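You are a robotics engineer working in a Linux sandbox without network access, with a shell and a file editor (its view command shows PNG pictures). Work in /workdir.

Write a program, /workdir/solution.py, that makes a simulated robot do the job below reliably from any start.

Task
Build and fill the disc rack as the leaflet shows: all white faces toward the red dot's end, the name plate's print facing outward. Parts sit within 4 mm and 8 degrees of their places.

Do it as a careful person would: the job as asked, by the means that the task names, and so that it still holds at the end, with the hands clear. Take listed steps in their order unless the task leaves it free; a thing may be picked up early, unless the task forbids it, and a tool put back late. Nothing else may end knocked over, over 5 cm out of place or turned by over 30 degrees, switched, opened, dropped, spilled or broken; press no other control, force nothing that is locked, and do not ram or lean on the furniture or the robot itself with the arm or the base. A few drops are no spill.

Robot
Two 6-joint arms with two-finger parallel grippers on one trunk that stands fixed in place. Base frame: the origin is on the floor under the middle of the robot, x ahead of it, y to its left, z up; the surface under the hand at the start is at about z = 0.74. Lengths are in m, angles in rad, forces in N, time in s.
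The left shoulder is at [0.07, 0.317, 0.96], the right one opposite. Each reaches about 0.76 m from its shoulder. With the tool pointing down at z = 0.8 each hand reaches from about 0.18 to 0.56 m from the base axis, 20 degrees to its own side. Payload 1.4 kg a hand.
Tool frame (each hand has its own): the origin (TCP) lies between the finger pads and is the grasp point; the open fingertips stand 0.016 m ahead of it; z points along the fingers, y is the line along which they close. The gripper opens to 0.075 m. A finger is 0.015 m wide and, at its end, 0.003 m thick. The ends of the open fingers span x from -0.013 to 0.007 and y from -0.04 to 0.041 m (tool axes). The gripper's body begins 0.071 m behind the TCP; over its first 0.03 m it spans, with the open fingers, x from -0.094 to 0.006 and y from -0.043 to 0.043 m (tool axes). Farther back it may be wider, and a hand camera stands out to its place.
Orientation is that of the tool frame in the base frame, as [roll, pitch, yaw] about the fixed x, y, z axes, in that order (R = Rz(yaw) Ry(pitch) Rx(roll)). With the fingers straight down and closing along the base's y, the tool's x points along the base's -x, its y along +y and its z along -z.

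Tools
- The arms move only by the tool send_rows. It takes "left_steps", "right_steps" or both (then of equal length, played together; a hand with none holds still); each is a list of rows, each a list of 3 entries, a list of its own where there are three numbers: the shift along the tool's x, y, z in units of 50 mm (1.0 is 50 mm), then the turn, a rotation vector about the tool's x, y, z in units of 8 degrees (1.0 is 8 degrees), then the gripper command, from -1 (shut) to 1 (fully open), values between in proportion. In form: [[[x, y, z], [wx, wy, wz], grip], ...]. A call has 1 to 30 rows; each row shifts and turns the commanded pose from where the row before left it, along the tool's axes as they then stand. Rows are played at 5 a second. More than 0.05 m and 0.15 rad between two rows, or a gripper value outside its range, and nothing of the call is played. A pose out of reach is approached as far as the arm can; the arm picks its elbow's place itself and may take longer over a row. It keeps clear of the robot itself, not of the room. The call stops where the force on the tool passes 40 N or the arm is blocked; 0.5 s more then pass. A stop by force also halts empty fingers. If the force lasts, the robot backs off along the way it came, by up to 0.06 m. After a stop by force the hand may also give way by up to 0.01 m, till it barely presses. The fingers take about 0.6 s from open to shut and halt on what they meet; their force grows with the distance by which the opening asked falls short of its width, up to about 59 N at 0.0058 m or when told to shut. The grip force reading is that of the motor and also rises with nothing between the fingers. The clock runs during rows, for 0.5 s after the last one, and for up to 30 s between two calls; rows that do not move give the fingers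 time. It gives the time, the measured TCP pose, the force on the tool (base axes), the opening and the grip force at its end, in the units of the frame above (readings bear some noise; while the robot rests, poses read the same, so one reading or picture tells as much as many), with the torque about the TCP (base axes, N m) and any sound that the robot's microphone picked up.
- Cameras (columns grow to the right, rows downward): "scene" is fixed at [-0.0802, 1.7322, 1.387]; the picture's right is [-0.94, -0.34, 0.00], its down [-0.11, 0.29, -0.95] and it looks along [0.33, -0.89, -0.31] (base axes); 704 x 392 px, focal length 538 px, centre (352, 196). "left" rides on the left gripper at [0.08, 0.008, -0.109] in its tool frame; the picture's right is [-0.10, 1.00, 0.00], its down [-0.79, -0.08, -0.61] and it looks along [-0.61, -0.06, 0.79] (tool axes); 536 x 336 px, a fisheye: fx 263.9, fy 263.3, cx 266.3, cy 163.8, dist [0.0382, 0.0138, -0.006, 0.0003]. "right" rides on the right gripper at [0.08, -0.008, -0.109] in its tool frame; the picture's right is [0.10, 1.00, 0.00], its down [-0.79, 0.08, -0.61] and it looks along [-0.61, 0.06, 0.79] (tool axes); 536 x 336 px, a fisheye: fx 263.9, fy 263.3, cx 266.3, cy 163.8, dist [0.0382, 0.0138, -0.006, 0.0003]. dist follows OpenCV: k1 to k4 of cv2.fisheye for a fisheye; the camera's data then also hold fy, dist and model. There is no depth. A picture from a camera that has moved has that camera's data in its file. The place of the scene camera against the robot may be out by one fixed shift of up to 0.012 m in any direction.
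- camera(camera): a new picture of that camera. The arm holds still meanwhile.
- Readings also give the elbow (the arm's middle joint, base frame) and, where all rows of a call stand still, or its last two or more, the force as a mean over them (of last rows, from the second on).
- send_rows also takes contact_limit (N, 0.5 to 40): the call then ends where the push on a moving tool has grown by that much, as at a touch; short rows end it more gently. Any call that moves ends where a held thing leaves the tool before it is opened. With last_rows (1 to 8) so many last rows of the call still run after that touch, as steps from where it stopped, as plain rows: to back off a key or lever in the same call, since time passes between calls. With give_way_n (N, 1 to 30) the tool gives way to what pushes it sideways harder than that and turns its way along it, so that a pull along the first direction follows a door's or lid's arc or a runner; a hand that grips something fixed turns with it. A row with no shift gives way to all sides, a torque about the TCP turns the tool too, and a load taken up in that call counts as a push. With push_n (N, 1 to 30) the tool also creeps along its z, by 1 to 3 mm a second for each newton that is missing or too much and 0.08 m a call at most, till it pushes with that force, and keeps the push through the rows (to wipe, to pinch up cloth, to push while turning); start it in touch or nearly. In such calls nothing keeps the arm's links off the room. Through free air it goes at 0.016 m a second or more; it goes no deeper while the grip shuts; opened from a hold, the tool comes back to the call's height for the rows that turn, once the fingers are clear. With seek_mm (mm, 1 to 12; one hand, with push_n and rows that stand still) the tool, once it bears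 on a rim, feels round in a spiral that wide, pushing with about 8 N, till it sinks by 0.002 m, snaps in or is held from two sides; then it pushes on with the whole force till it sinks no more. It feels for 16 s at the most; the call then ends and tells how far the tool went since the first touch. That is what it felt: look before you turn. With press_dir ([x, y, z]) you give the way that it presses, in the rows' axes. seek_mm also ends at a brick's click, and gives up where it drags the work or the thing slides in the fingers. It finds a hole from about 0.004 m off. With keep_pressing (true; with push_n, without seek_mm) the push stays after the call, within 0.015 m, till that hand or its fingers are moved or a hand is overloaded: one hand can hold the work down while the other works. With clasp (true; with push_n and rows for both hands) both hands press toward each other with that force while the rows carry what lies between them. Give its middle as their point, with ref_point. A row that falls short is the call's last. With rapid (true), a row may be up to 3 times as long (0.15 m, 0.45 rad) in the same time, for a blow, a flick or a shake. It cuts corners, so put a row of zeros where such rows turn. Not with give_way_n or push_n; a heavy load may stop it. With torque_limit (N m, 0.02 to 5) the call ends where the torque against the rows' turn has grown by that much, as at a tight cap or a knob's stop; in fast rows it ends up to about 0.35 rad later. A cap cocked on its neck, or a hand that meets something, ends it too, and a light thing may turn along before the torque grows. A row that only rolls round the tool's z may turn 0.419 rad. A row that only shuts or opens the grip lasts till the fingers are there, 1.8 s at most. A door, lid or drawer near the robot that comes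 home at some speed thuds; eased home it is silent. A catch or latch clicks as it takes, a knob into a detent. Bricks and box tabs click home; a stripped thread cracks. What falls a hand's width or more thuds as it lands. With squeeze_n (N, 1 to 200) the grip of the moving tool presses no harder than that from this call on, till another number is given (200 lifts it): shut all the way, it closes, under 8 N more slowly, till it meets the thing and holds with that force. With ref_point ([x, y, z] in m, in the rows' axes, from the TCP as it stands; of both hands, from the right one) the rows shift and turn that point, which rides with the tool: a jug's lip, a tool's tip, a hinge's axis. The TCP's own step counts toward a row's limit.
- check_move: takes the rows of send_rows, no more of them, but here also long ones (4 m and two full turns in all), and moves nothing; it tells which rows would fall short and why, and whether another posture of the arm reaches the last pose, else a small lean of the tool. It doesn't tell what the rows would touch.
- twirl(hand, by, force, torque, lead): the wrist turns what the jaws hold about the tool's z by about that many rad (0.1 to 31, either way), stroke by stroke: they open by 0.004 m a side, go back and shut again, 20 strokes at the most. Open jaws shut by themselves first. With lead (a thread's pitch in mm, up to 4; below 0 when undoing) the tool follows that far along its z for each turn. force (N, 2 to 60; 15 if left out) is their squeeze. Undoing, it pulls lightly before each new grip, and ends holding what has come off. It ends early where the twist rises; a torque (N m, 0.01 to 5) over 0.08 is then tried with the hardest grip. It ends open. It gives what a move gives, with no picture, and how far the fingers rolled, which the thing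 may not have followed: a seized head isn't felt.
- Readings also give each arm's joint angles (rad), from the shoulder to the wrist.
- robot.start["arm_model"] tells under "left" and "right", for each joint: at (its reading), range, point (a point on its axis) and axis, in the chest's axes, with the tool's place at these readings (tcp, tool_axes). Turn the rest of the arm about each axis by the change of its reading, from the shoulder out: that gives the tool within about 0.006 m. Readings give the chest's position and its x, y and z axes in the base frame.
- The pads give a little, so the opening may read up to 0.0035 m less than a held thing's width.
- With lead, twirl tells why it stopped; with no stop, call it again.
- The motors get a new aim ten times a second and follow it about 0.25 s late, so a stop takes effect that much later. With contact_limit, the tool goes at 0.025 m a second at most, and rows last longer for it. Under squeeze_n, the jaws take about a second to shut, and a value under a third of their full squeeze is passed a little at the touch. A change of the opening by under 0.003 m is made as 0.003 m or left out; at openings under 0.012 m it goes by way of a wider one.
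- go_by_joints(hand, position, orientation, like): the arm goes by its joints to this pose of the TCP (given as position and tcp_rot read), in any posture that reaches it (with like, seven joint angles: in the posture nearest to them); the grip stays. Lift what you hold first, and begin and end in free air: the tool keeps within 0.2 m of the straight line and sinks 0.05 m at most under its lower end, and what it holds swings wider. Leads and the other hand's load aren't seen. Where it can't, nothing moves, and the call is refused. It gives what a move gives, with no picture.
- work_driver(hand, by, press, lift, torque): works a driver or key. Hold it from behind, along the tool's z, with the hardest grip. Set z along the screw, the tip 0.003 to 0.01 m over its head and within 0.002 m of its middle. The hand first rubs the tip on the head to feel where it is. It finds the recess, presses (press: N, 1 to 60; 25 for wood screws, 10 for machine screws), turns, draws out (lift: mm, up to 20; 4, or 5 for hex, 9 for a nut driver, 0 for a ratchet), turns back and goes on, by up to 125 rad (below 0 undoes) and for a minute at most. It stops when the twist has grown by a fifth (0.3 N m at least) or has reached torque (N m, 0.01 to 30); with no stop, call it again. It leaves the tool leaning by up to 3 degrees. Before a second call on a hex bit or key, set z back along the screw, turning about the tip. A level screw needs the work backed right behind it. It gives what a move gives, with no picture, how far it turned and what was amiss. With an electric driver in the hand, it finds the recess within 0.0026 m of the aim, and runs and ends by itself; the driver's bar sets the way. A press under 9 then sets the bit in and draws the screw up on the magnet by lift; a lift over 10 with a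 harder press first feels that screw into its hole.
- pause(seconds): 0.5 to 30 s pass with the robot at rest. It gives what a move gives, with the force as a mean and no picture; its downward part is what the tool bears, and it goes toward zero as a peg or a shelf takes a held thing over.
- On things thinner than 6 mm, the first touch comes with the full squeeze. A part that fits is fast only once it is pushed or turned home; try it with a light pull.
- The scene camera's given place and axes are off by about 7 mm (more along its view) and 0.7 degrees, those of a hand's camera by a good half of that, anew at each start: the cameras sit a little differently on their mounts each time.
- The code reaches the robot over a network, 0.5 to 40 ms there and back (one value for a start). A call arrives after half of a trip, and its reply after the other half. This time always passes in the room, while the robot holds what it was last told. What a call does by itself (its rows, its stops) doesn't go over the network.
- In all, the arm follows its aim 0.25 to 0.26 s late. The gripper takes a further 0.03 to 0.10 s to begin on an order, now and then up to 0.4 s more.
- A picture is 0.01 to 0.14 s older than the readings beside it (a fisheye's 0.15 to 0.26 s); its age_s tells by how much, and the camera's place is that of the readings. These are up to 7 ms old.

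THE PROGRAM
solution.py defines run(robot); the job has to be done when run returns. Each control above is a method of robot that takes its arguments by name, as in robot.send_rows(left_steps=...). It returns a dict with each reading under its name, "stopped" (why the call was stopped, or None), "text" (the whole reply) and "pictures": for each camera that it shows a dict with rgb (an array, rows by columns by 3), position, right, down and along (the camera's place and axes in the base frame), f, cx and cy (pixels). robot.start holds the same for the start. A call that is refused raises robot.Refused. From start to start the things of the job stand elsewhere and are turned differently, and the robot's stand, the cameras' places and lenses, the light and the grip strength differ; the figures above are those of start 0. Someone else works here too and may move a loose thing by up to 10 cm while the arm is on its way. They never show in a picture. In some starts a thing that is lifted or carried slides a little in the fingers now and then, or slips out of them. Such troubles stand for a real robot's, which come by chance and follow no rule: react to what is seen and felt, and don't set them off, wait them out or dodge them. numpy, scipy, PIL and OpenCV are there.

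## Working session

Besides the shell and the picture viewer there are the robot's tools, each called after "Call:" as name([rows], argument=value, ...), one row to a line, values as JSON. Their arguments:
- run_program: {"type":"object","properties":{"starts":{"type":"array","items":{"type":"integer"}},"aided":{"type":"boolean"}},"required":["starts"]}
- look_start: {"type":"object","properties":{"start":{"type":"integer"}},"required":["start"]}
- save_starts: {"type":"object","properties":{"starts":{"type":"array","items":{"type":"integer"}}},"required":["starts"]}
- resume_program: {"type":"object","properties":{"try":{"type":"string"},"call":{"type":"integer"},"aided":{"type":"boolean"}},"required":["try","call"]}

Start 0 reads:
time_s: 0.0
left_position: [0.161, 0.5489, 1.0303]
left_tcp_rot: [3.11, 0.009, -3.138]
left_force: [-1.2, -0.7, -0.1]
left_ft_torque: [0.06, 0.02, 0.01]
left_opening: 0.0749
left_grip_force: 0.0
left_joint angles: [-1.04, 0.049, 0.0, 1.574, 1.487, 1.58, -1.037]
left_elbow: [0.0769, 0.3279, 1.2241]
right_position: [0.2713, 0.0275, 0.9667]
right_tcp_rot: [3.138, -0.002, -3.138]
right_force: [0.2, 0.9, -0.5]
right_ft_torque: [0.01, 0.0, 0.0]
right_opening: 0.0749
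right_grip_force: 0.1
right_joint angles: [0.908, 0.578, 0.0, 1.133, 1.431, 1.567, 0.904]
right_elbow: [0.1612, -0.171, 1.181]
chest position: [-0.0001, -0.0, 0.9599]
chest axes: [[1.0, -0.0004, 0.0], [0.0004, 1.0, 0.0], [0.0, 0.0, 1.0]]
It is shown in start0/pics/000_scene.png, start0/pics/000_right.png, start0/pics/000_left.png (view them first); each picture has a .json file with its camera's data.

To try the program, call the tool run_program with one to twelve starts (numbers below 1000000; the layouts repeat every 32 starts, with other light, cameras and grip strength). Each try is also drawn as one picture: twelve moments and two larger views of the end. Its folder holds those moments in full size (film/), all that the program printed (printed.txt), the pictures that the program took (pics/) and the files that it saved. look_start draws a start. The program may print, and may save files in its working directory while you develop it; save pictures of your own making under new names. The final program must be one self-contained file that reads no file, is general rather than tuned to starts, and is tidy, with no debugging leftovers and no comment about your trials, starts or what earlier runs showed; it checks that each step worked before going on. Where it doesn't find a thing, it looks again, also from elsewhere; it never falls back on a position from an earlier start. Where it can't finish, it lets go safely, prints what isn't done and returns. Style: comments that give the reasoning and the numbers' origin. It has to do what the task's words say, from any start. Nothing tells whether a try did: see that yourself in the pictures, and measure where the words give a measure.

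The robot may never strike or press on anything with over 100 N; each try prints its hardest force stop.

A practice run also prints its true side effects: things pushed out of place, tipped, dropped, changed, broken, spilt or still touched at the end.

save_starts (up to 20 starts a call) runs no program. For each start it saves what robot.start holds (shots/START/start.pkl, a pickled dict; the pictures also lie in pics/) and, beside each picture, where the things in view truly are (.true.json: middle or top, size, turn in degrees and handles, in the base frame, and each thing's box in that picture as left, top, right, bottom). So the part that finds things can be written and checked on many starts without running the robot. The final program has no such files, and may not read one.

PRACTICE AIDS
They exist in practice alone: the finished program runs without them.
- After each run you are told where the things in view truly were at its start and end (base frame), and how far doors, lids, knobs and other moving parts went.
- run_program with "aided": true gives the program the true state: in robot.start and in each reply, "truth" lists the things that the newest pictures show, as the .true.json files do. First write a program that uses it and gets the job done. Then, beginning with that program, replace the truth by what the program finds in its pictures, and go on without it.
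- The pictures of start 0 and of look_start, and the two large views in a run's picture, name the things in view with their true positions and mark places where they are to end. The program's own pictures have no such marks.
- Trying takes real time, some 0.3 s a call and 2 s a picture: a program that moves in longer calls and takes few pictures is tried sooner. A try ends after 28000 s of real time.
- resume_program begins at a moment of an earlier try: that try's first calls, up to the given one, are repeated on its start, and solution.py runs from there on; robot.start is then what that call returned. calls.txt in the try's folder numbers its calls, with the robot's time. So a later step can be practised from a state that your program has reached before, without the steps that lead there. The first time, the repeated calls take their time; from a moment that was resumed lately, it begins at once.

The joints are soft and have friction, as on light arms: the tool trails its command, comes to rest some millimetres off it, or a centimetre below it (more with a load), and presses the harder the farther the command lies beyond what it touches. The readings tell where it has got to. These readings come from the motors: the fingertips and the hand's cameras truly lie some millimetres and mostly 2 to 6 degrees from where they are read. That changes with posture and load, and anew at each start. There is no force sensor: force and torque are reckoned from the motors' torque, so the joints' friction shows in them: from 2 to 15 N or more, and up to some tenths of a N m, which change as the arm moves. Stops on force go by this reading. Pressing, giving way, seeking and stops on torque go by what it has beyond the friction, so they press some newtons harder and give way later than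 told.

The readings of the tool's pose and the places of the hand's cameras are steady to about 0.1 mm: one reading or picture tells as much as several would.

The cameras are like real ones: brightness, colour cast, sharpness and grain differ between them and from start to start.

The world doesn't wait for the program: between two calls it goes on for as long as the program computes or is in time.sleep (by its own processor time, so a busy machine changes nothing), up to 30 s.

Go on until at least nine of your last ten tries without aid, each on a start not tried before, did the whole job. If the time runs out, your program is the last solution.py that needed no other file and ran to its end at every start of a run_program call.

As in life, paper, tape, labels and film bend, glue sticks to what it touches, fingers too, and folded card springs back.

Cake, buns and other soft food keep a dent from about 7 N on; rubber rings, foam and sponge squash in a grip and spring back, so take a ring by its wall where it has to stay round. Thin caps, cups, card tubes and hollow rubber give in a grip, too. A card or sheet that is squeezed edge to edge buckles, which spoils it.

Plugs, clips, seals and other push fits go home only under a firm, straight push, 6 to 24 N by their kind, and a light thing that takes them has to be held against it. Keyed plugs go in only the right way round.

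```bash
cd /workdir; ls -laR . | head -50; cat start0/pics/*.json; nproc; python3 -c "import cv2, scipy, numpy; print(cv2.__version__, scipy.__version__, numpy.__version__)"
```

```text
.:
total 16
drwxr-xr-x  4 agent agent 4096 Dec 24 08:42 .
drwxr-xr-x 22 root  root  4096 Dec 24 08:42 ..
drwxr-xr-x  2 agent agent 4096 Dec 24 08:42 pics
drwxr-xr-x  3 agent agent 4096 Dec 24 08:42 start0

./pics:
total 8
drwxr-xr-x 2 agent agent 4096 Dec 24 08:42 .
drwxr-xr-x 4 agent agent 4096 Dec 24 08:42 ..

./start0:
total 12
drwxr-xr-x 3 agent agent 4096 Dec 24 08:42 .
drwxr-xr-x 4 agent agent 4096 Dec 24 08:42 ..
drwxr-xr-x 2 agent agent 4096 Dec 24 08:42 pics

./start0/pics:
total 952
drwxr-xr-x 2 agent agent   4096 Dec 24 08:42 .
drwxr-xr-x 3 agent agent   4096 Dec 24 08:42 ..
-rw-r--r-- 1 agent agent    273 Jan  1  1970 000_left.json
-rw-r--r-- 1 agent agent 276464 Jan  1  1970 000_left.png
-rw-r--r-- 1 agent agent    273 Jan  1  1970 000_right.json
-rw-r--r-- 1 agent agent 257677 Jan  1  1970 000_right.png
-rw-r--r-- 1 agent agent    199 Jan  1  1970 000_scene.json
-rw-r--r-- 1 agent agent 416652 Jan  1  1970 000_scene.png
{"position": [0.0797, 0.5523, 1.1398], "right": [0.0934, 0.9951, 0.0335], "down": [0.7822, -0.0942, 0.6159], "along": [0.616, -0.0314, -0.7871], "f": 263.9, "cx": 266.3, "cy": 163.8, "fy": 263.3, "dist": [0.0382, 0.0138, -0.006, 0.0003], "model": "fisheye", "age_s": 0.243}{"position": [0.1916, 0.0184, 1.0764], "right": [-0.1017, 0.9948, 0.0051], "down": [0.7877, 0.0774, 0.6112], "along": [0.6076, 0.0663, -0.7914], "f": 263.9, "cx": 266.3, "cy": 163.8, "fy": 263.3, "dist": [0.0382, 0.0138, -0.006, 0.0003], "model": "fisheye", "age_s": 0.255}{"position": [-0.0802, 1.7322, 1.387], "right": [-0.9392, -0.3435, 0.0], "down": [-0.1077, 0.2944, -0.9496], "along": [0.3262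, -0.8918, -0.3135], "f": 538.5, "cx": 352.0, "cy": 196.0, "age_s": 0.037}2
4.12.0 1.16.1 2.3.5
```

View /workdir/start0/pics/000_scene.png

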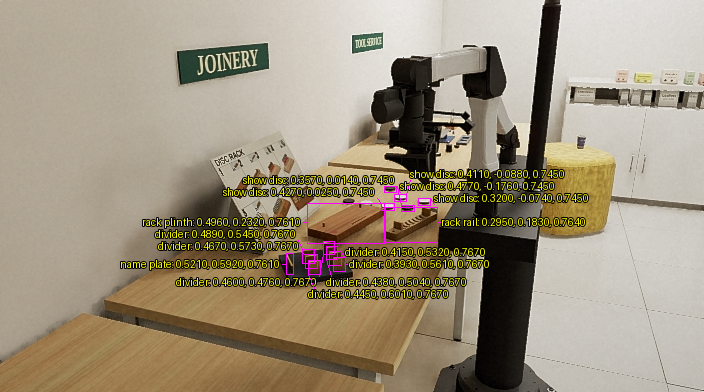

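View /workdir/start0/pics/000_right.png

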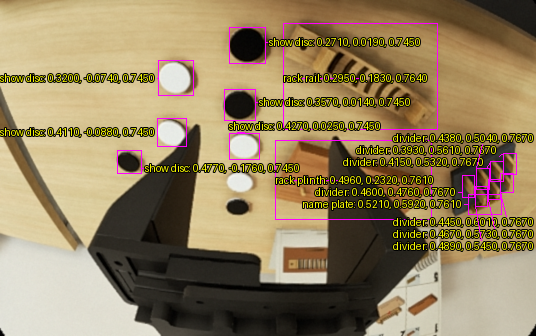

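View /workdir/start0/pics/000_left.png

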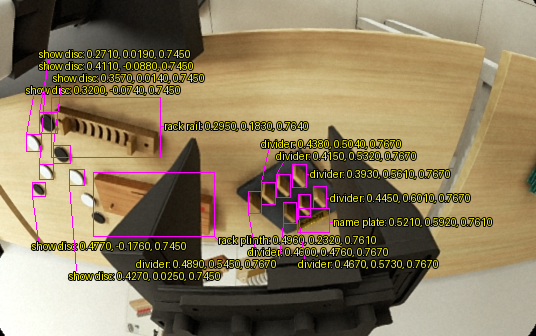

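Call:
save_starts(starts=[0,1,2,3,4,5,6,7,8,9,10,11,12,13,14,15])

```text
shots/0: start.pkl, pics/000_scene.true.json, pics/000_right.true.json, pics/000_left.true.json
shots/1: start.pkl, pics/000_scene.true.json, pics/000_right.true.json, pics/000_left.true.json
shots/2: start.pkl, pics/000_scene.true.json, pics/000_right.true.json, pics/000_left.true.json
shots/3: start.pkl, pics/000_scene.true.json, pics/000_right.true.json, pics/000_left.true.json
shots/4: start.pkl, pics/000_scene.true.json, pics/000_right.true.json, pics/000_left.true.json
shots/5: start.pkl, pics/000_scene.true.json, pics/000_right.true.json, pics/000_left.true.json
shots/6: start.pkl, pics/000_scene.true.json, pics/000_right.true.json, pics/000_left.true.json
shots/7: start.pkl, pics/000_scene.true.json, pics/000_right.true.json, pics/000_left.true.json
shots/8: start.pkl, pics/000_scene.true.json, pics/000_right.true.json, pics/000_left.true.json
shots/9: start.pkl, pics/000_scene.true.json, pics/000_right.true.json, pics/000_left.true.json
shots/10: start.pkl, pics/000_scene.true.json, pics/000_right.true.json, pics/000_left.true.json
shots/11: start.pkl, pics/000_scene.true.json, pics/000_right.true.json, pics/000_left.true.json
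shots/12: start.pkl, pics/000_scene.true.json, pics/000_right.true.json, pics/000_left.true.json
shots/13: start.pkl, pics/000_scene.true.json, pics/000_right.true.json, pics/000_left.true.json
shots/14: start.pkl, pics/000_scene.true.json, pics/000_right.true.json, pics/000_left.true.json
shots/15: start.pkl, pics/000_scene.true.json, pics/000_right.true.json, pics/000_left.true.json
```

Call:
look_start(start=0)

```text
time_s: 0.0
left_position: [0.161, 0.5489, 1.0303]
left_tcp_rot: [3.11, 0.009, -3.138]
left_force: [-1.2, -0.7, -0.1]
left_ft_torque: [0.06, 0.02, 0.01]
left_opening: 0.0749
left_grip_force: 0.0
left_joint angles: [-1.04, 0.049, 0.0, 1.574, 1.487, 1.58, -1.037]
left_elbow: [0.0769, 0.3279, 1.2241]
right_position: [0.2713, 0.0275, 0.9667]
right_tcp_rot: [3.138, -0.002, -3.138]
right_force: [0.2, 0.9, -0.5]
right_ft_torque: [0.01, 0.0, 0.0]
right_opening: 0.0749
right_grip_force: 0.1
right_joint angles: [0.908, 0.578, 0.0, 1.133, 1.431, 1.567, 0.904]
right_elbow: [0.1612, -0.171, 1.181]
chest position: [-0.0001, -0.0, 0.9599]
chest axes: [[1.0, -0.0004, 0.0], [0.0004, 1.0, 0.0], [0.0, 0.0, 1.0]]
pictures: runs/002_start0/pics/000_scene.png, runs/002_start0/pics/000_right.png, runs/002_start0/pics/000_left.png
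```

```bash
cd /workdir; ls shots/0 shots/0/pics; cat shots/0/pics/000_scene.true.json; echo; python3 -c "
import pickle
d=pickle.load(open('shots/0/start.pkl','rb'))
for k,v in d.items():
    if k!='pictures': print(k,':',v)
for k,v in d['pictures'].items(): print(k,{a:(b if a!='rgb' else b.shape) for a,b in v.items()})
"
```

```text
shots/0:
pics
start.pkl

shots/0/pics:
000_left.json
000_left.png
000_left.true.json
000_right.json
000_right.png
000_right.true.json
000_scene.json
000_scene.png
000_scene.true.json
{"time_s": 0.0, "things": [{"name": "rack plinth", "centre": [0.496, 0.232, 0.761], "size": [0.28, 0.11, 0.042], "yaw": -103.0, "tilt": 0, "foot_top_z": [0.74, 0.782], "box": [307, 203, 384, 243]}, {"name": "rack rail", "centre": [0.295, 0.183, 0.764], "size": [0.236, 0.04, 0.048], "yaw": 71.0, "tilt": 0, "foot_top_z": [0.74, 0.788], "box": [385, 207, 437, 242]}, {"name": "divider", "centre": [0.393, 0.561, 0.767], "size": [0.008, 0.03, 0.042], "yaw": -52.0, "tilt": 0, "foot_top_z": [0.746, 0.788], "box": [333, 257, 345, 271]}, {"name": "divider", "centre": [0.415, 0.532, 0.767], "size": [0.008, 0.03, 0.042], "yaw": -52.0, "tilt": 0, "foot_top_z": [0.746, 0.788], "box": [329, 251, 341, 265]}, {"name": "divider", "centre": [0.438, 0.504, 0.767], "size": [0.008, 0.03, 0.042], "yaw": -52.0, "tilt": 0, "foot_top_z": [0.746, 0.788], "box": [326, 246, 337, 259]}, {"name": "divider", "centre": [0.46, 0.476, 0.767], "size": [0.008, 0.03, 0.042], "yaw": -52.0, "tilt": 0, "foot_top_z": [0.746, 0.788], "box": [323, 241, 334, 254]}, {"name": "divider", "centre": [0.445, 0.601, 0.767], "size": [0.008, 0.03, 0.042], "yaw": -52.0, "tilt": 0, "foot_top_z": [0.746, 0.788], "box": [308, 260, 320, 274]}, {"name": "divider", "centre": [0.467, 0.573, 0.767], "size": [0.008, 0.03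, 0.042], "yaw": -52.0, "tilt": 0, "foot_top_z": [0.746, 0.788], "box": [305, 254, 317, 268]}, {"name": "divider", "centre": [0.489, 0.545, 0.767], "size": [0.008, 0.03, 0.042], "yaw": -52.0, "tilt": 0, "foot_top_z": [0.746, 0.788], "box": [302, 249, 314, 263]}, {"name": "name plate", "centre": [0.521, 0.592, 0.761], "size": [0.08, 0.004, 0.03], "yaw": -52.0, "tilt": 0, "foot_top_z": [0.746, 0.776], "box": [286, 253, 293, 274]}, {"name": "show disc", "centre": [0.477, -0.176, 0.745], "size": [0.044, 0.044, 0.01], "yaw": 44.0, "tilt": 0, "foot_top_z": [0.74, 0.75], "box": [384, 186, 396, 192]}, {"name": "show disc", "centre": [0.32, -0.074, 0.745], "size": [0.044, 0.044, 0.01], "yaw": -112.0, "tilt": 180, "foot_top_z": [0.74, 0.75], "box": [418, 198, 430, 205]}, {"name": "show disc", "centre": [0.357, 0.014, 0.745], "size": [0.044, 0.044, 0.01], "yaw": -73.0, "tilt": 0, "foot_top_z": [0.74, 0.75], "box": [401, 205, 414, 211]}, {"name": "show disc", "centre": [0.427, 0.025, 0.745], "size": [0.044, 0.044, 0.01], "yaw": -72.0, "tilt": 180, "foot_top_z": [0.74, 0.75], "box": [381, 203, 394, 210]}, {"name": "show disc", "centre": [0.411, -0.088, 0.745], "size": [0.044, 0.044, 0.01], "yaw": -81.0, "tilt": 180, "foot_top_z": [0.74, 0.75], "box": [394, 194, 406, 201]}, {"name": "show disc", "centre": [0.271, 0.019, 0.745], "size": [0.044, 0.044, 0.01], "yaw": 87.0, "tilt": 0, "foot_top_z": [0.74, 0.75]}]}
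stopped : None
text : time_s: 0.0
left_position: [0.161, 0.5489, 1.0303]
left_tcp_rot: [3.11, 0.009, -3.138]
left_force: [-1.2, -0.7, -0.1]
left_ft_torque: [0.06, 0.02, 0.01]
left_opening: 0.0749
left_grip_force: 0.0
left_joint angles: [-1.04, 0.049, 0.0, 1.574, 1.487, 1.58, -1.037]
left_elbow: [0.0769, 0.3279, 1.2241]
right_position: [0.2713, 0.0275, 0.9667]
right_tcp_rot: [3.138, -0.002, -3.138]
right_force: [0.2, 0.9, -0.5]
right_ft_torque: [0.01, 0.0, 0.0]
right_opening: 0.0749
right_grip_force: 0.1
right_joint angles: [0.908, 0.578, 0.0, 1.133, 1.431, 1.567, 0.904]
right_elbow: [0.1612, -0.171, 1.181]
chest position: [-0.0001, -0.0, 0.9599]
chest axes: [[1.0, -0.0004, 0.0], [0.0004, 1.0, 0.0], [0.0, 0.0, 1.0]]
time_s : 0.0
left_position : [0.161, 0.5489, 1.0303]
left_tcp_rot : [3.11, 0.009, -3.138]
left_force : [-1.2, -0.7, -0.1]
left_ft_torque : [0.06, 0.02, 0.01]
left_opening : 0.0749
left_grip_force : 0.0
left_joint angles : [-1.04, 0.049, 0.0, 1.574, 1.487, 1.58, -1.037]
left_elbow : [0.0769, 0.3279, 1.2241]
right_position : [0.2713, 0.0275, 0.9667]
right_tcp_rot : [3.138, -0.002, -3.138]
right_force : [0.2, 0.9, -0.5]
right_ft_torque : [0.01, 0.0, 0.0]
right_opening : 0.0749
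right_grip_force : 0.1
right_joint angles : [0.908, 0.578, 0.0, 1.133, 1.431, 1.567, 0.904]
right_elbow : [0.1612, -0.171, 1.181]
chest position : [-0.0001, -0.0, 0.9599]
chest axes : [[1.0, -0.0004, 0.0], [0.0004, 1.0, 0.0], [0.0, 0.0, 1.0]]
arm_model : {'left': {'at': [-1.04004, 0.04904, 0.0, 1.57394, 1.4872, 1.57952, -1.03603], 'range': [[-2.58309, 3.01942], [-1.53589, 2.05949], [0.0, 0.0], [0.03491, 3.05433], [-1.53589, 1.53589], [0.03491, 3.10669], [-2.05949, 2.05949]], 'point': [[0.06, 0.3, -0.0409], [0.0701, 0.3172, 0.0], [0.0701, 0.3172, 0.0], [0.0767, 0.3284, 0.2637], [0.2021, 0.5421, 0.3108], [0.2233, 0.5781, 0.2381], [0.2036, 0.5452, 0.2016]], 'axis': [[0.0, 0.0, -1.0], [-0.8624, 0.5063, 0.0], [0.0, 0.0, 0.0], [-0.8624, 0.5063, 0.0], [-0.8624, 0.5063, 0.0], [0.506, 0.862, 0.0316], [-0.0084, -0.0316, 0.9995]], 'slides': [False, False, False, False, False, False, False], 'tcp': [0.1607, 0.5492, 0.0703], 'tool_axes': [[-1.0, -0.0039, -0.0085], [-0.0042, 0.9995, 0.0316], [0.0084, 0.0316, -0.9995]]}, 'right': {'at': [0.90757, 0.57683, 0.0, 1.13202, 1.43065, 1.56748, 0.90321], 'range': [[-2.58309, 3.01942], [-1.53589, 2.05949], [0.0, 0.0], [0.03491, 3.05433], [-1.53589, 1.53589], [0.03491, 3.10669], [-2.05949, 2.05949]], 'point': [[0.06, -0.3, -0.0409], [0.0723, -0.2842, 0.0], [0.0723, -0.2842, 0.0], [0.1609, -0.1708, 0.2213], [0.3154, 0.027, 0.247], [0.3399, 0.0582, 0.1731], [0.3155, 0.0272, 0.1377]], 'axis': [[0.0, 0.0, 1.0], [-0.788, 0.6157, 0.0], [0.0, 0.0, 0.0], [-0.788, 0.6157, 0.0], [-0.788, 0.6157, 0.0], [-0.6157, -0.788, -0.0022], [-0.0013, 0.0038, -1.0]], 'slides': [False, False, False, False, False, False, False], 'tcp': [0.2713, 0.0275, 0.0067], 'tool_axes': [[-1.0, -0.0044, 0.0013], [-0.0043, 1.0, 0.0038], [-0.0013, 0.0038, -1.0]]}}
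scene {'position': array([-0.0802,  1.7322,  1.387 ]), 'right': array([-0.9392, -0.3435,  0.    ]), 'down': array([-0.1077,  0.2944, -0.9496]), 'along': array([ 0.3262, -0.8918, -0.3135]), 'f': 538.5, 'cx': 352.0, 'cy': 196.0, 'age_s': 0.037, 'rgb': (392, 704, 3)}
right {'position': array([0.1916, 0.0184, 1.0764]), 'right': array([-0.1017,  0.9948,  0.0051]), 'down': array([0.7877, 0.0774, 0.6112]), 'along': array([ 0.6076,  0.0663, -0.7914]), 'f': 263.9, 'cx': 266.3, 'cy': 163.8, 'fy': 263.3, 'dist': array([ 0.0382,  0.0138, -0.006 ,  0.0003]), 'model': 'fisheye', 'age_s': 0.255, 'rgb': (336, 536, 3)}
left {'position': array([0.0797, 0.5523, 1.1398]), 'right': array([0.0934, 0.9951, 0.0335]), 'down': array([ 0.7822, -0.0942,  0.6159]), 'along': array([ 0.616 , -0.0314, -0.7871]), 'f': 263.9, 'cx': 266.3, 'cy': 163.8, 'fy': 263.3, 'dist': array([ 0.0382,  0.0138, -0.006 ,  0.0003]), 'model': 'fisheye', 'age_s': 0.243, 'rgb': (336, 536, 3)}
```

```bash
cd /workdir; cat shots/0/pics/000_right.true.json; echo; cat shots/0/pics/000_left.true.json
```

```text
{"time_s": 0.0, "things": [{"name": "rack plinth", "centre": [0.496, 0.232, 0.761], "size": [0.28, 0.11, 0.042], "yaw": -103.0, "tilt": 0, "foot_top_z": [0.74, 0.782], "box": [275, 140, 431, 219]}, {"name": "rack rail", "centre": [0.295, 0.183, 0.764], "size": [0.236, 0.04, 0.048], "yaw": 71.0, "tilt": 0, "foot_top_z": [0.74, 0.788], "box": [283, 23, 437, 129]}, {"name": "divider", "centre": [0.393, 0.561, 0.767], "size": [0.008, 0.03, 0.042], "yaw": -52.0, "tilt": 0, "foot_top_z": [0.746, 0.788], "box": [503, 153, 516, 174]}, {"name": "divider", "centre": [0.415, 0.532, 0.767], "size": [0.008, 0.03, 0.042], "yaw": -52.0, "tilt": 0, "foot_top_z": [0.746, 0.788], "box": [490, 161, 503, 181]}, {"name": "divider", "centre":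 [0.438, 0.504, 0.767], "size": [0.008, 0.03, 0.042], "yaw": -52.0, "tilt": 0, "foot_top_z": [0.746, 0.788], "box": [476, 168, 489, 189]}, {"name": "divider", "centre": [0.46, 0.476, 0.767], "size": [0.008, 0.03, 0.042], "yaw": -52.0, "tilt": 0, "foot_top_z": [0.746, 0.788], "box": [462, 175, 474, 197]}, {"name": "divider", "centre": [0.445, 0.601, 0.767], "size": [0.008, 0.03, 0.042], "yaw": -52.0, "tilt": 0, "foot_top_z": [0.746, 0.788], "box": [500, 173, 513, 192]}, {"name": "divider", "centre": [0.467, 0.573, 0.767], "size": [0.008, 0.03, 0.042], "yaw": -52.0, "tilt": 0, "foot_top_z": [0.746, 0.788], "box": [488, 179, 500, 199]}, {"name": "divider", "centre": [0.489, 0.545, 0.767], "size": [0.008, 0.03, 0.042], "yaw": -52.0, "tilt": 0, "foot_top_z": [0.746, 0.788], "box": [475, 186, 487, 206]}, {"name": "name plate", "centre": [0.521, 0.592, 0.761], "size": [0.08, 0.004, 0.03], "yaw": -52.0, "tilt": 0, "foot_top_z": [0.746, 0.776], "box": [468, 194, 501, 214]}, {"name": "show disc", "centre": [0.477, -0.176, 0.745], "size": [0.044, 0.044, 0.01], "yaw": 44.0, "tilt": 0, "foot_top_z": [0.74, 0.75], "box": [117, 150, 141, 173]}, {"name": "show disc", "centre": [0.32, -0.074, 0.745], "size": [0.044, 0.044, 0.01], "yaw": -112.0, "tilt": 180, "foot_top_z": [0.74, 0.75], "box": [158, 60, 193, 95]}, {"name": "show disc", "centre": [0.357, 0.014, 0.745], "size": [0.044, 0.044, 0.01], "yaw": -73.0, "tilt": 0, "foot_top_z": [0.74, 0.75], "box": [224, 89, 255, 120]}, {"name": "show disc", "centre": [0.427, 0.025, 0.745], "size": [0.044, 0.044, 0.01], "yaw": -72.0, "tilt": 180, "foot_top_z": [0.74, 0.75], "box": [229, 133, 259, 159]}, {"name": "show disc", "centre": [0.411, -0.088, 0.745], "size": [0.044, 0.044, 0.01], "yaw": -81.0, "tilt": 180, "foot_top_z": [0.74, 0.75], "box":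 [157, 118, 186, 146]}, {"name": "show disc", "centre": [0.271, 0.019, 0.745], "size": [0.044, 0.044, 0.01], "yaw": 87.0, "tilt": 0, "foot_top_z": [0.74, 0.75], "box": [229, 27, 265, 63]}]}
{"time_s": 0.0, "things": [{"name": "rack plinth", "centre": [0.496, 0.232, 0.761], "size": [0.28, 0.11, 0.042], "yaw": -103.0, "tilt": 0, "foot_top_z": [0.74, 0.782], "box": [93, 172, 214, 236]}, {"name": "rack rail", "centre": [0.295, 0.183, 0.764], "size": [0.236, 0.04, 0.048], "yaw": 71.0, "tilt": 0, "foot_top_z": [0.74, 0.788], "box": [51, 97, 160, 157]}, {"name": "divider", "centre": [0.393, 0.561, 0.767], "size": [0.008, 0.03, 0.042], "yaw": -52.0, "tilt": 0, "foot_top_z": [0.746, 0.788], "box": [292, 164, 306, 187]}, {"name": "divider", "centre": [0.415, 0.532, 0.767], "size": [0.008, 0.03, 0.042], "yaw": -52.0, "tilt": 0, "foot_top_z": [0.746, 0.788], "box": [276, 174, 290, 197]}, {"name": "divider", "centre": [0.438, 0.504, 0.767], "size": [0.008, 0.03, 0.042], "yaw": -52.0, "tilt": 0, "foot_top_z": [0.746, 0.788], "box": [261, 182, 275, 204]}, {"name": "divider", "centre": [0.46, 0.476, 0.767], "size": [0.008, 0.03, 0.042], "yaw": -52.0, "tilt": 0, "foot_top_z": [0.746, 0.788], "box": [248, 191, 261, 213]}, {"name": "divider", "centre": [0.445, 0.601, 0.767], "size": [0.008, 0.03, 0.042], "yaw": -52.0, "tilt": 0, "foot_top_z": [0.746, 0.788], "box": [313, 186, 326, 208]}, {"name": "divider", "centre": [0.467, 0.573, 0.767], "size": [0.008, 0.03, 0.042], "yaw": -52.0, "tilt": 0, "foot_top_z": [0.746, 0.788], "box": [298, 194, 310, 216]}, {"name": "divider", "centre": [0.489, 0.545, 0.767], "size": [0.008, 0.03, 0.042], "yaw": -52.0, "tilt": 0, "foot_top_z": [0.746, 0.788], "box": [283, 202, 296, 223]}, {"name": "name plate", "centre": [0.521, 0.592, 0.761], "size": [0.08, 0.004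, 0.03], "yaw": -52.0, "tilt": 0, "foot_top_z": [0.746, 0.776], "box": [297, 208, 329, 232]}, {"name": "show disc", "centre": [0.477, -0.176, 0.745], "size": [0.044, 0.044, 0.01], "yaw": 44.0, "tilt": 0, "foot_top_z": [0.74, 0.75], "box": [32, 182, 45, 196]}, {"name": "show disc", "centre": [0.32, -0.074, 0.745], "size": [0.044, 0.044, 0.01], "yaw": -112.0, "tilt": 180, "foot_top_z": [0.74, 0.75], "box": [26, 134, 41, 151]}, {"name": "show disc", "centre": [0.357, 0.014, 0.745], "size": [0.044, 0.044, 0.01], "yaw": -73.0, "tilt": 0, "foot_top_z": [0.74, 0.75], "box": [53, 145, 70, 163]}, {"name": "show disc", "centre": [0.427, 0.025, 0.745], "size": [0.044, 0.044, 0.01], "yaw": -72.0, "tilt": 180, "foot_top_z": [0.74, 0.75], "box": [69, 169, 84, 185]}, {"name": "show disc", "centre": [0.411, -0.088, 0.745], "size": [0.044, 0.044, 0.01], "yaw": -81.0, "tilt": 180, "foot_top_z": [0.74, 0.75], "box": [39, 164, 53, 179]}, {"name": "show disc", "centre": [0.271, 0.019, 0.745], "size": [0.044, 0.044, 0.01], "yaw": 87.0, "tilt": 0, "foot_top_z": [0.74, 0.75], "box": [39, 112, 57, 133]}]}
```

```bash
cd /workdir; mkdir -p v; cat > up.py <<'E'
import sys,cv2
# up.py in out scale [x0 y0 x1 y1]
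im=cv2.imread(sys.argv[1]); s=float(sys.argv[3])
if len(sys.argv)>4:
    x0,y0,x1,y1=map(int,sys.argv[4:8]); im=im[y0:y1,x0:x1]
cv2.imwrite(sys.argv[2],cv2.resize(im,None,fx=s,fy=s,interpolation=cv2.INTER_CUBIC))
E
python3 up.py shots/0/pics/000_scene.png v/a.png 5 190 110 470 300
python3 up.py shots/0/pics/000_right.png v/b.png 3
python3 up.py shots/0/pics/000_left.png v/c.png 3
```

```text
(no output)
```

View /workdir/v/a.png

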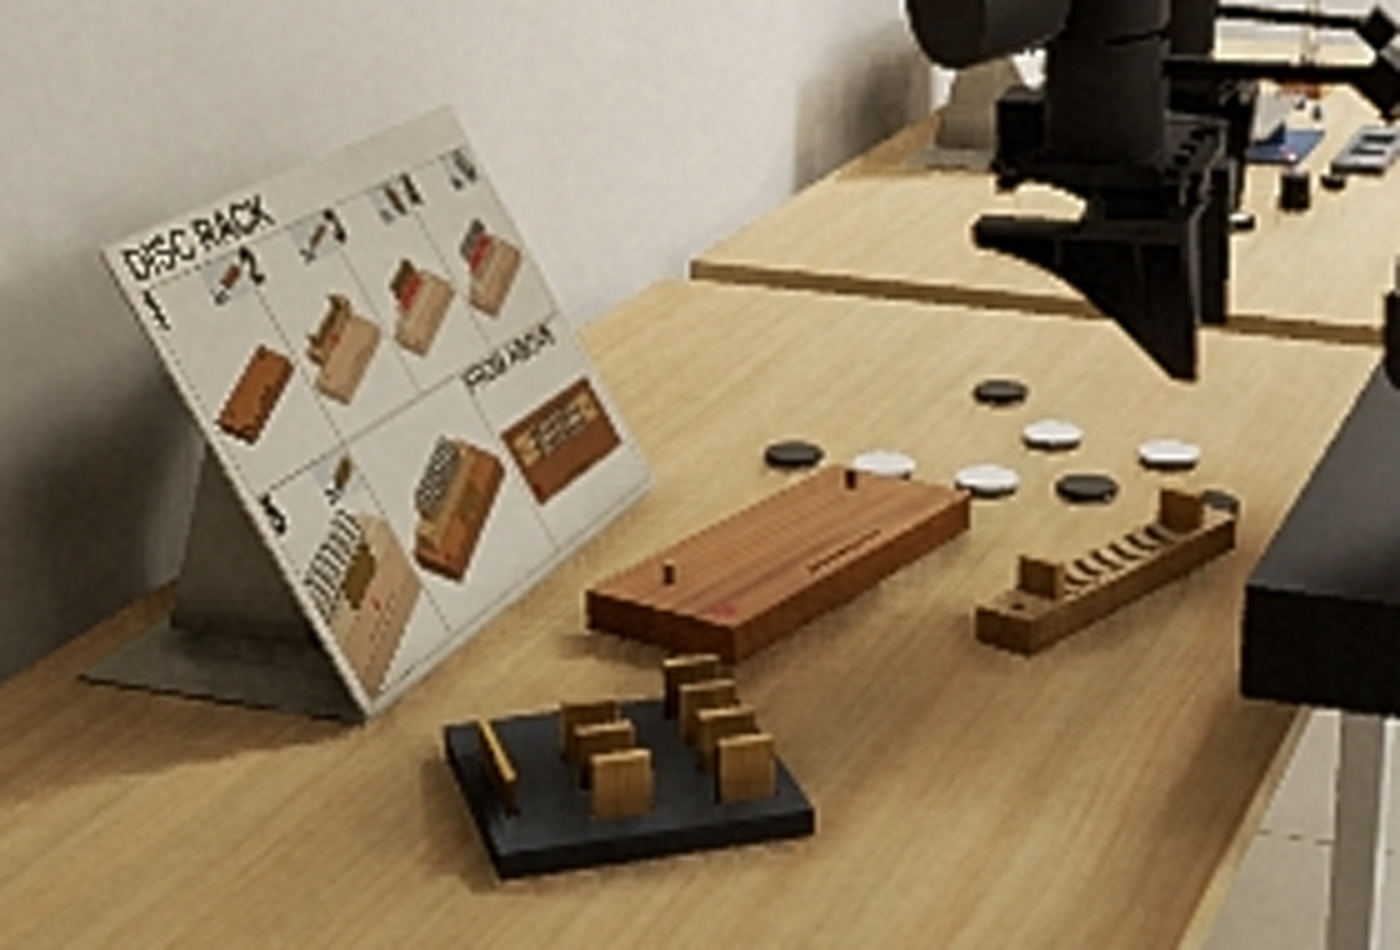

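View /workdir/v/b.png

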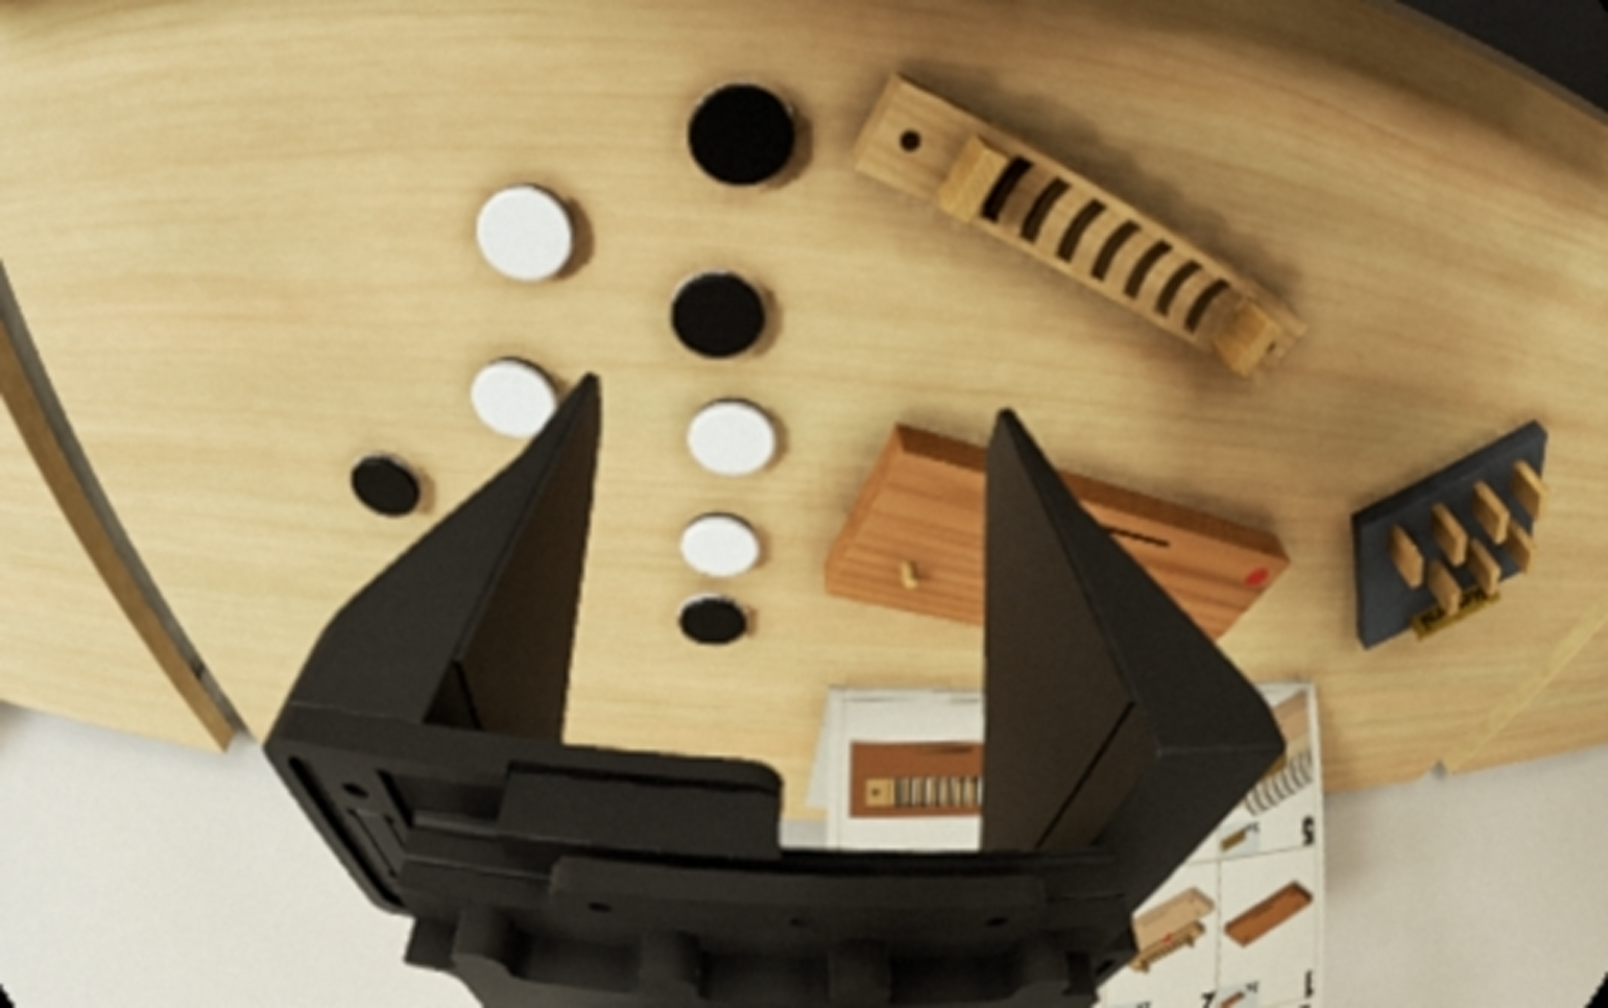

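View /workdir/v/c.png

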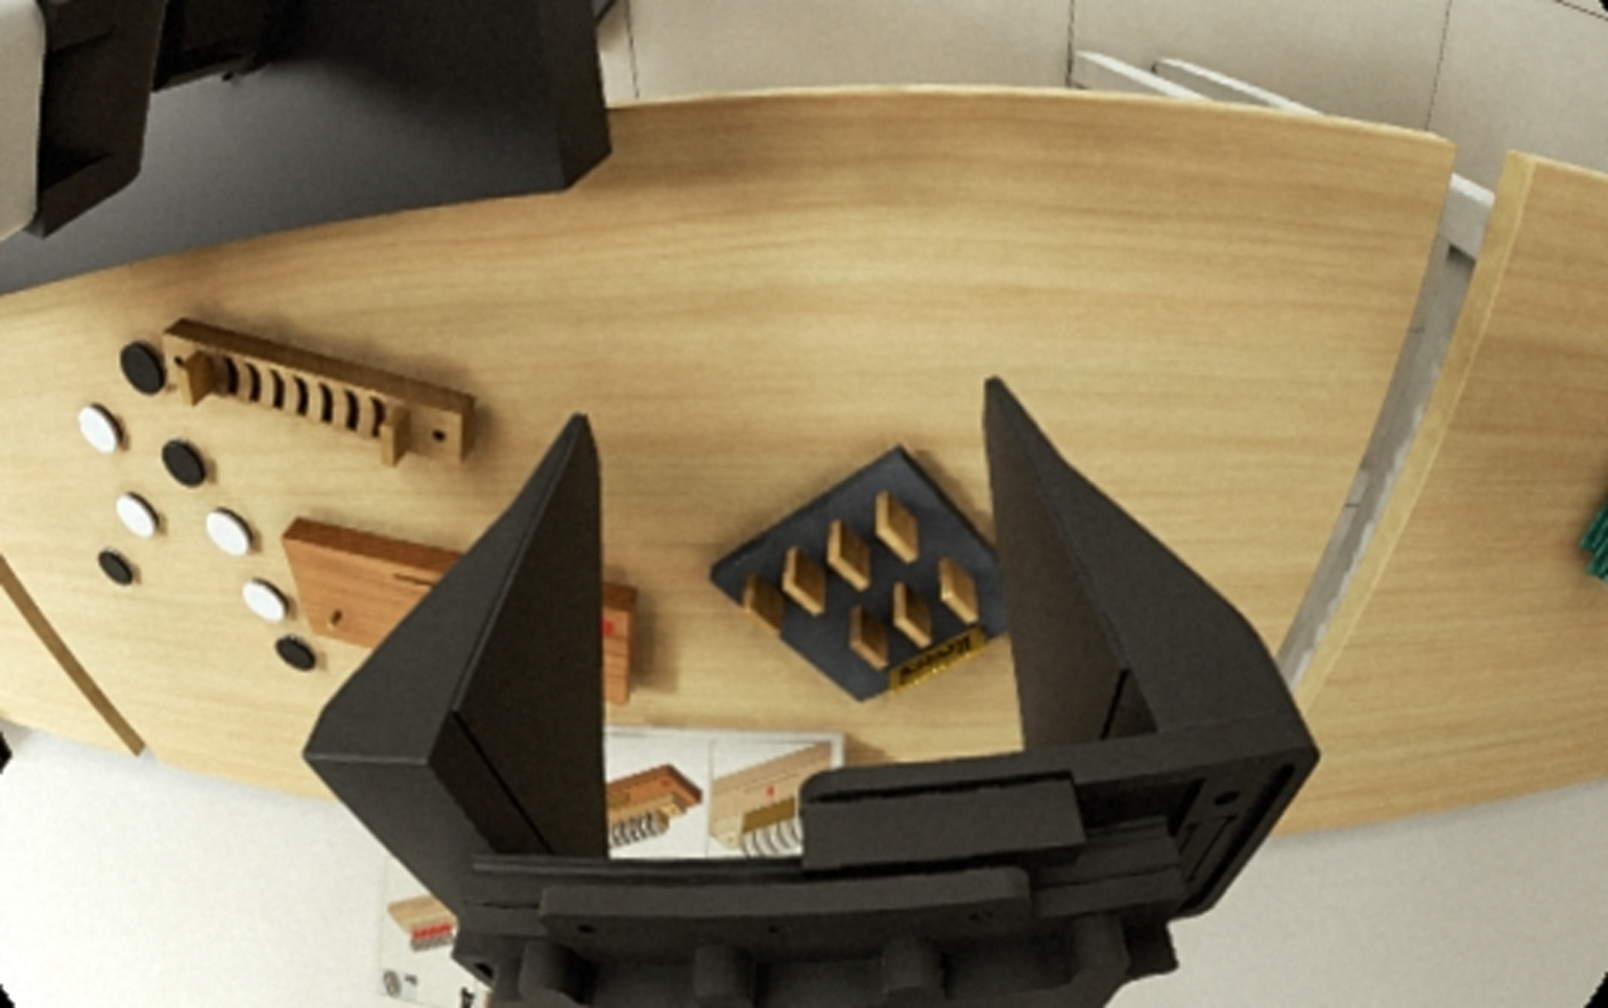

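Call:
save_starts(starts=[16,17,18,19,20,21])

```text
shots/16: start.pkl, pics/000_scene.true.json, pics/000_right.true.json, pics/000_left.true.json
shots/17: start.pkl, pics/000_scene.true.json, pics/000_right.true.json, pics/000_left.true.json
shots/18: start.pkl, pics/000_scene.true.json, pics/000_right.true.json, pics/000_left.true.json
shots/19: start.pkl, pics/000_scene.true.json, pics/000_right.true.json, pics/000_left.true.json
shots/20: start.pkl, pics/000_scene.true.json, pics/000_right.true.json, pics/000_left.true.json
shots/21: start.pkl, pics/000_scene.true.json, pics/000_right.true.json, pics/000_left.true.json
```

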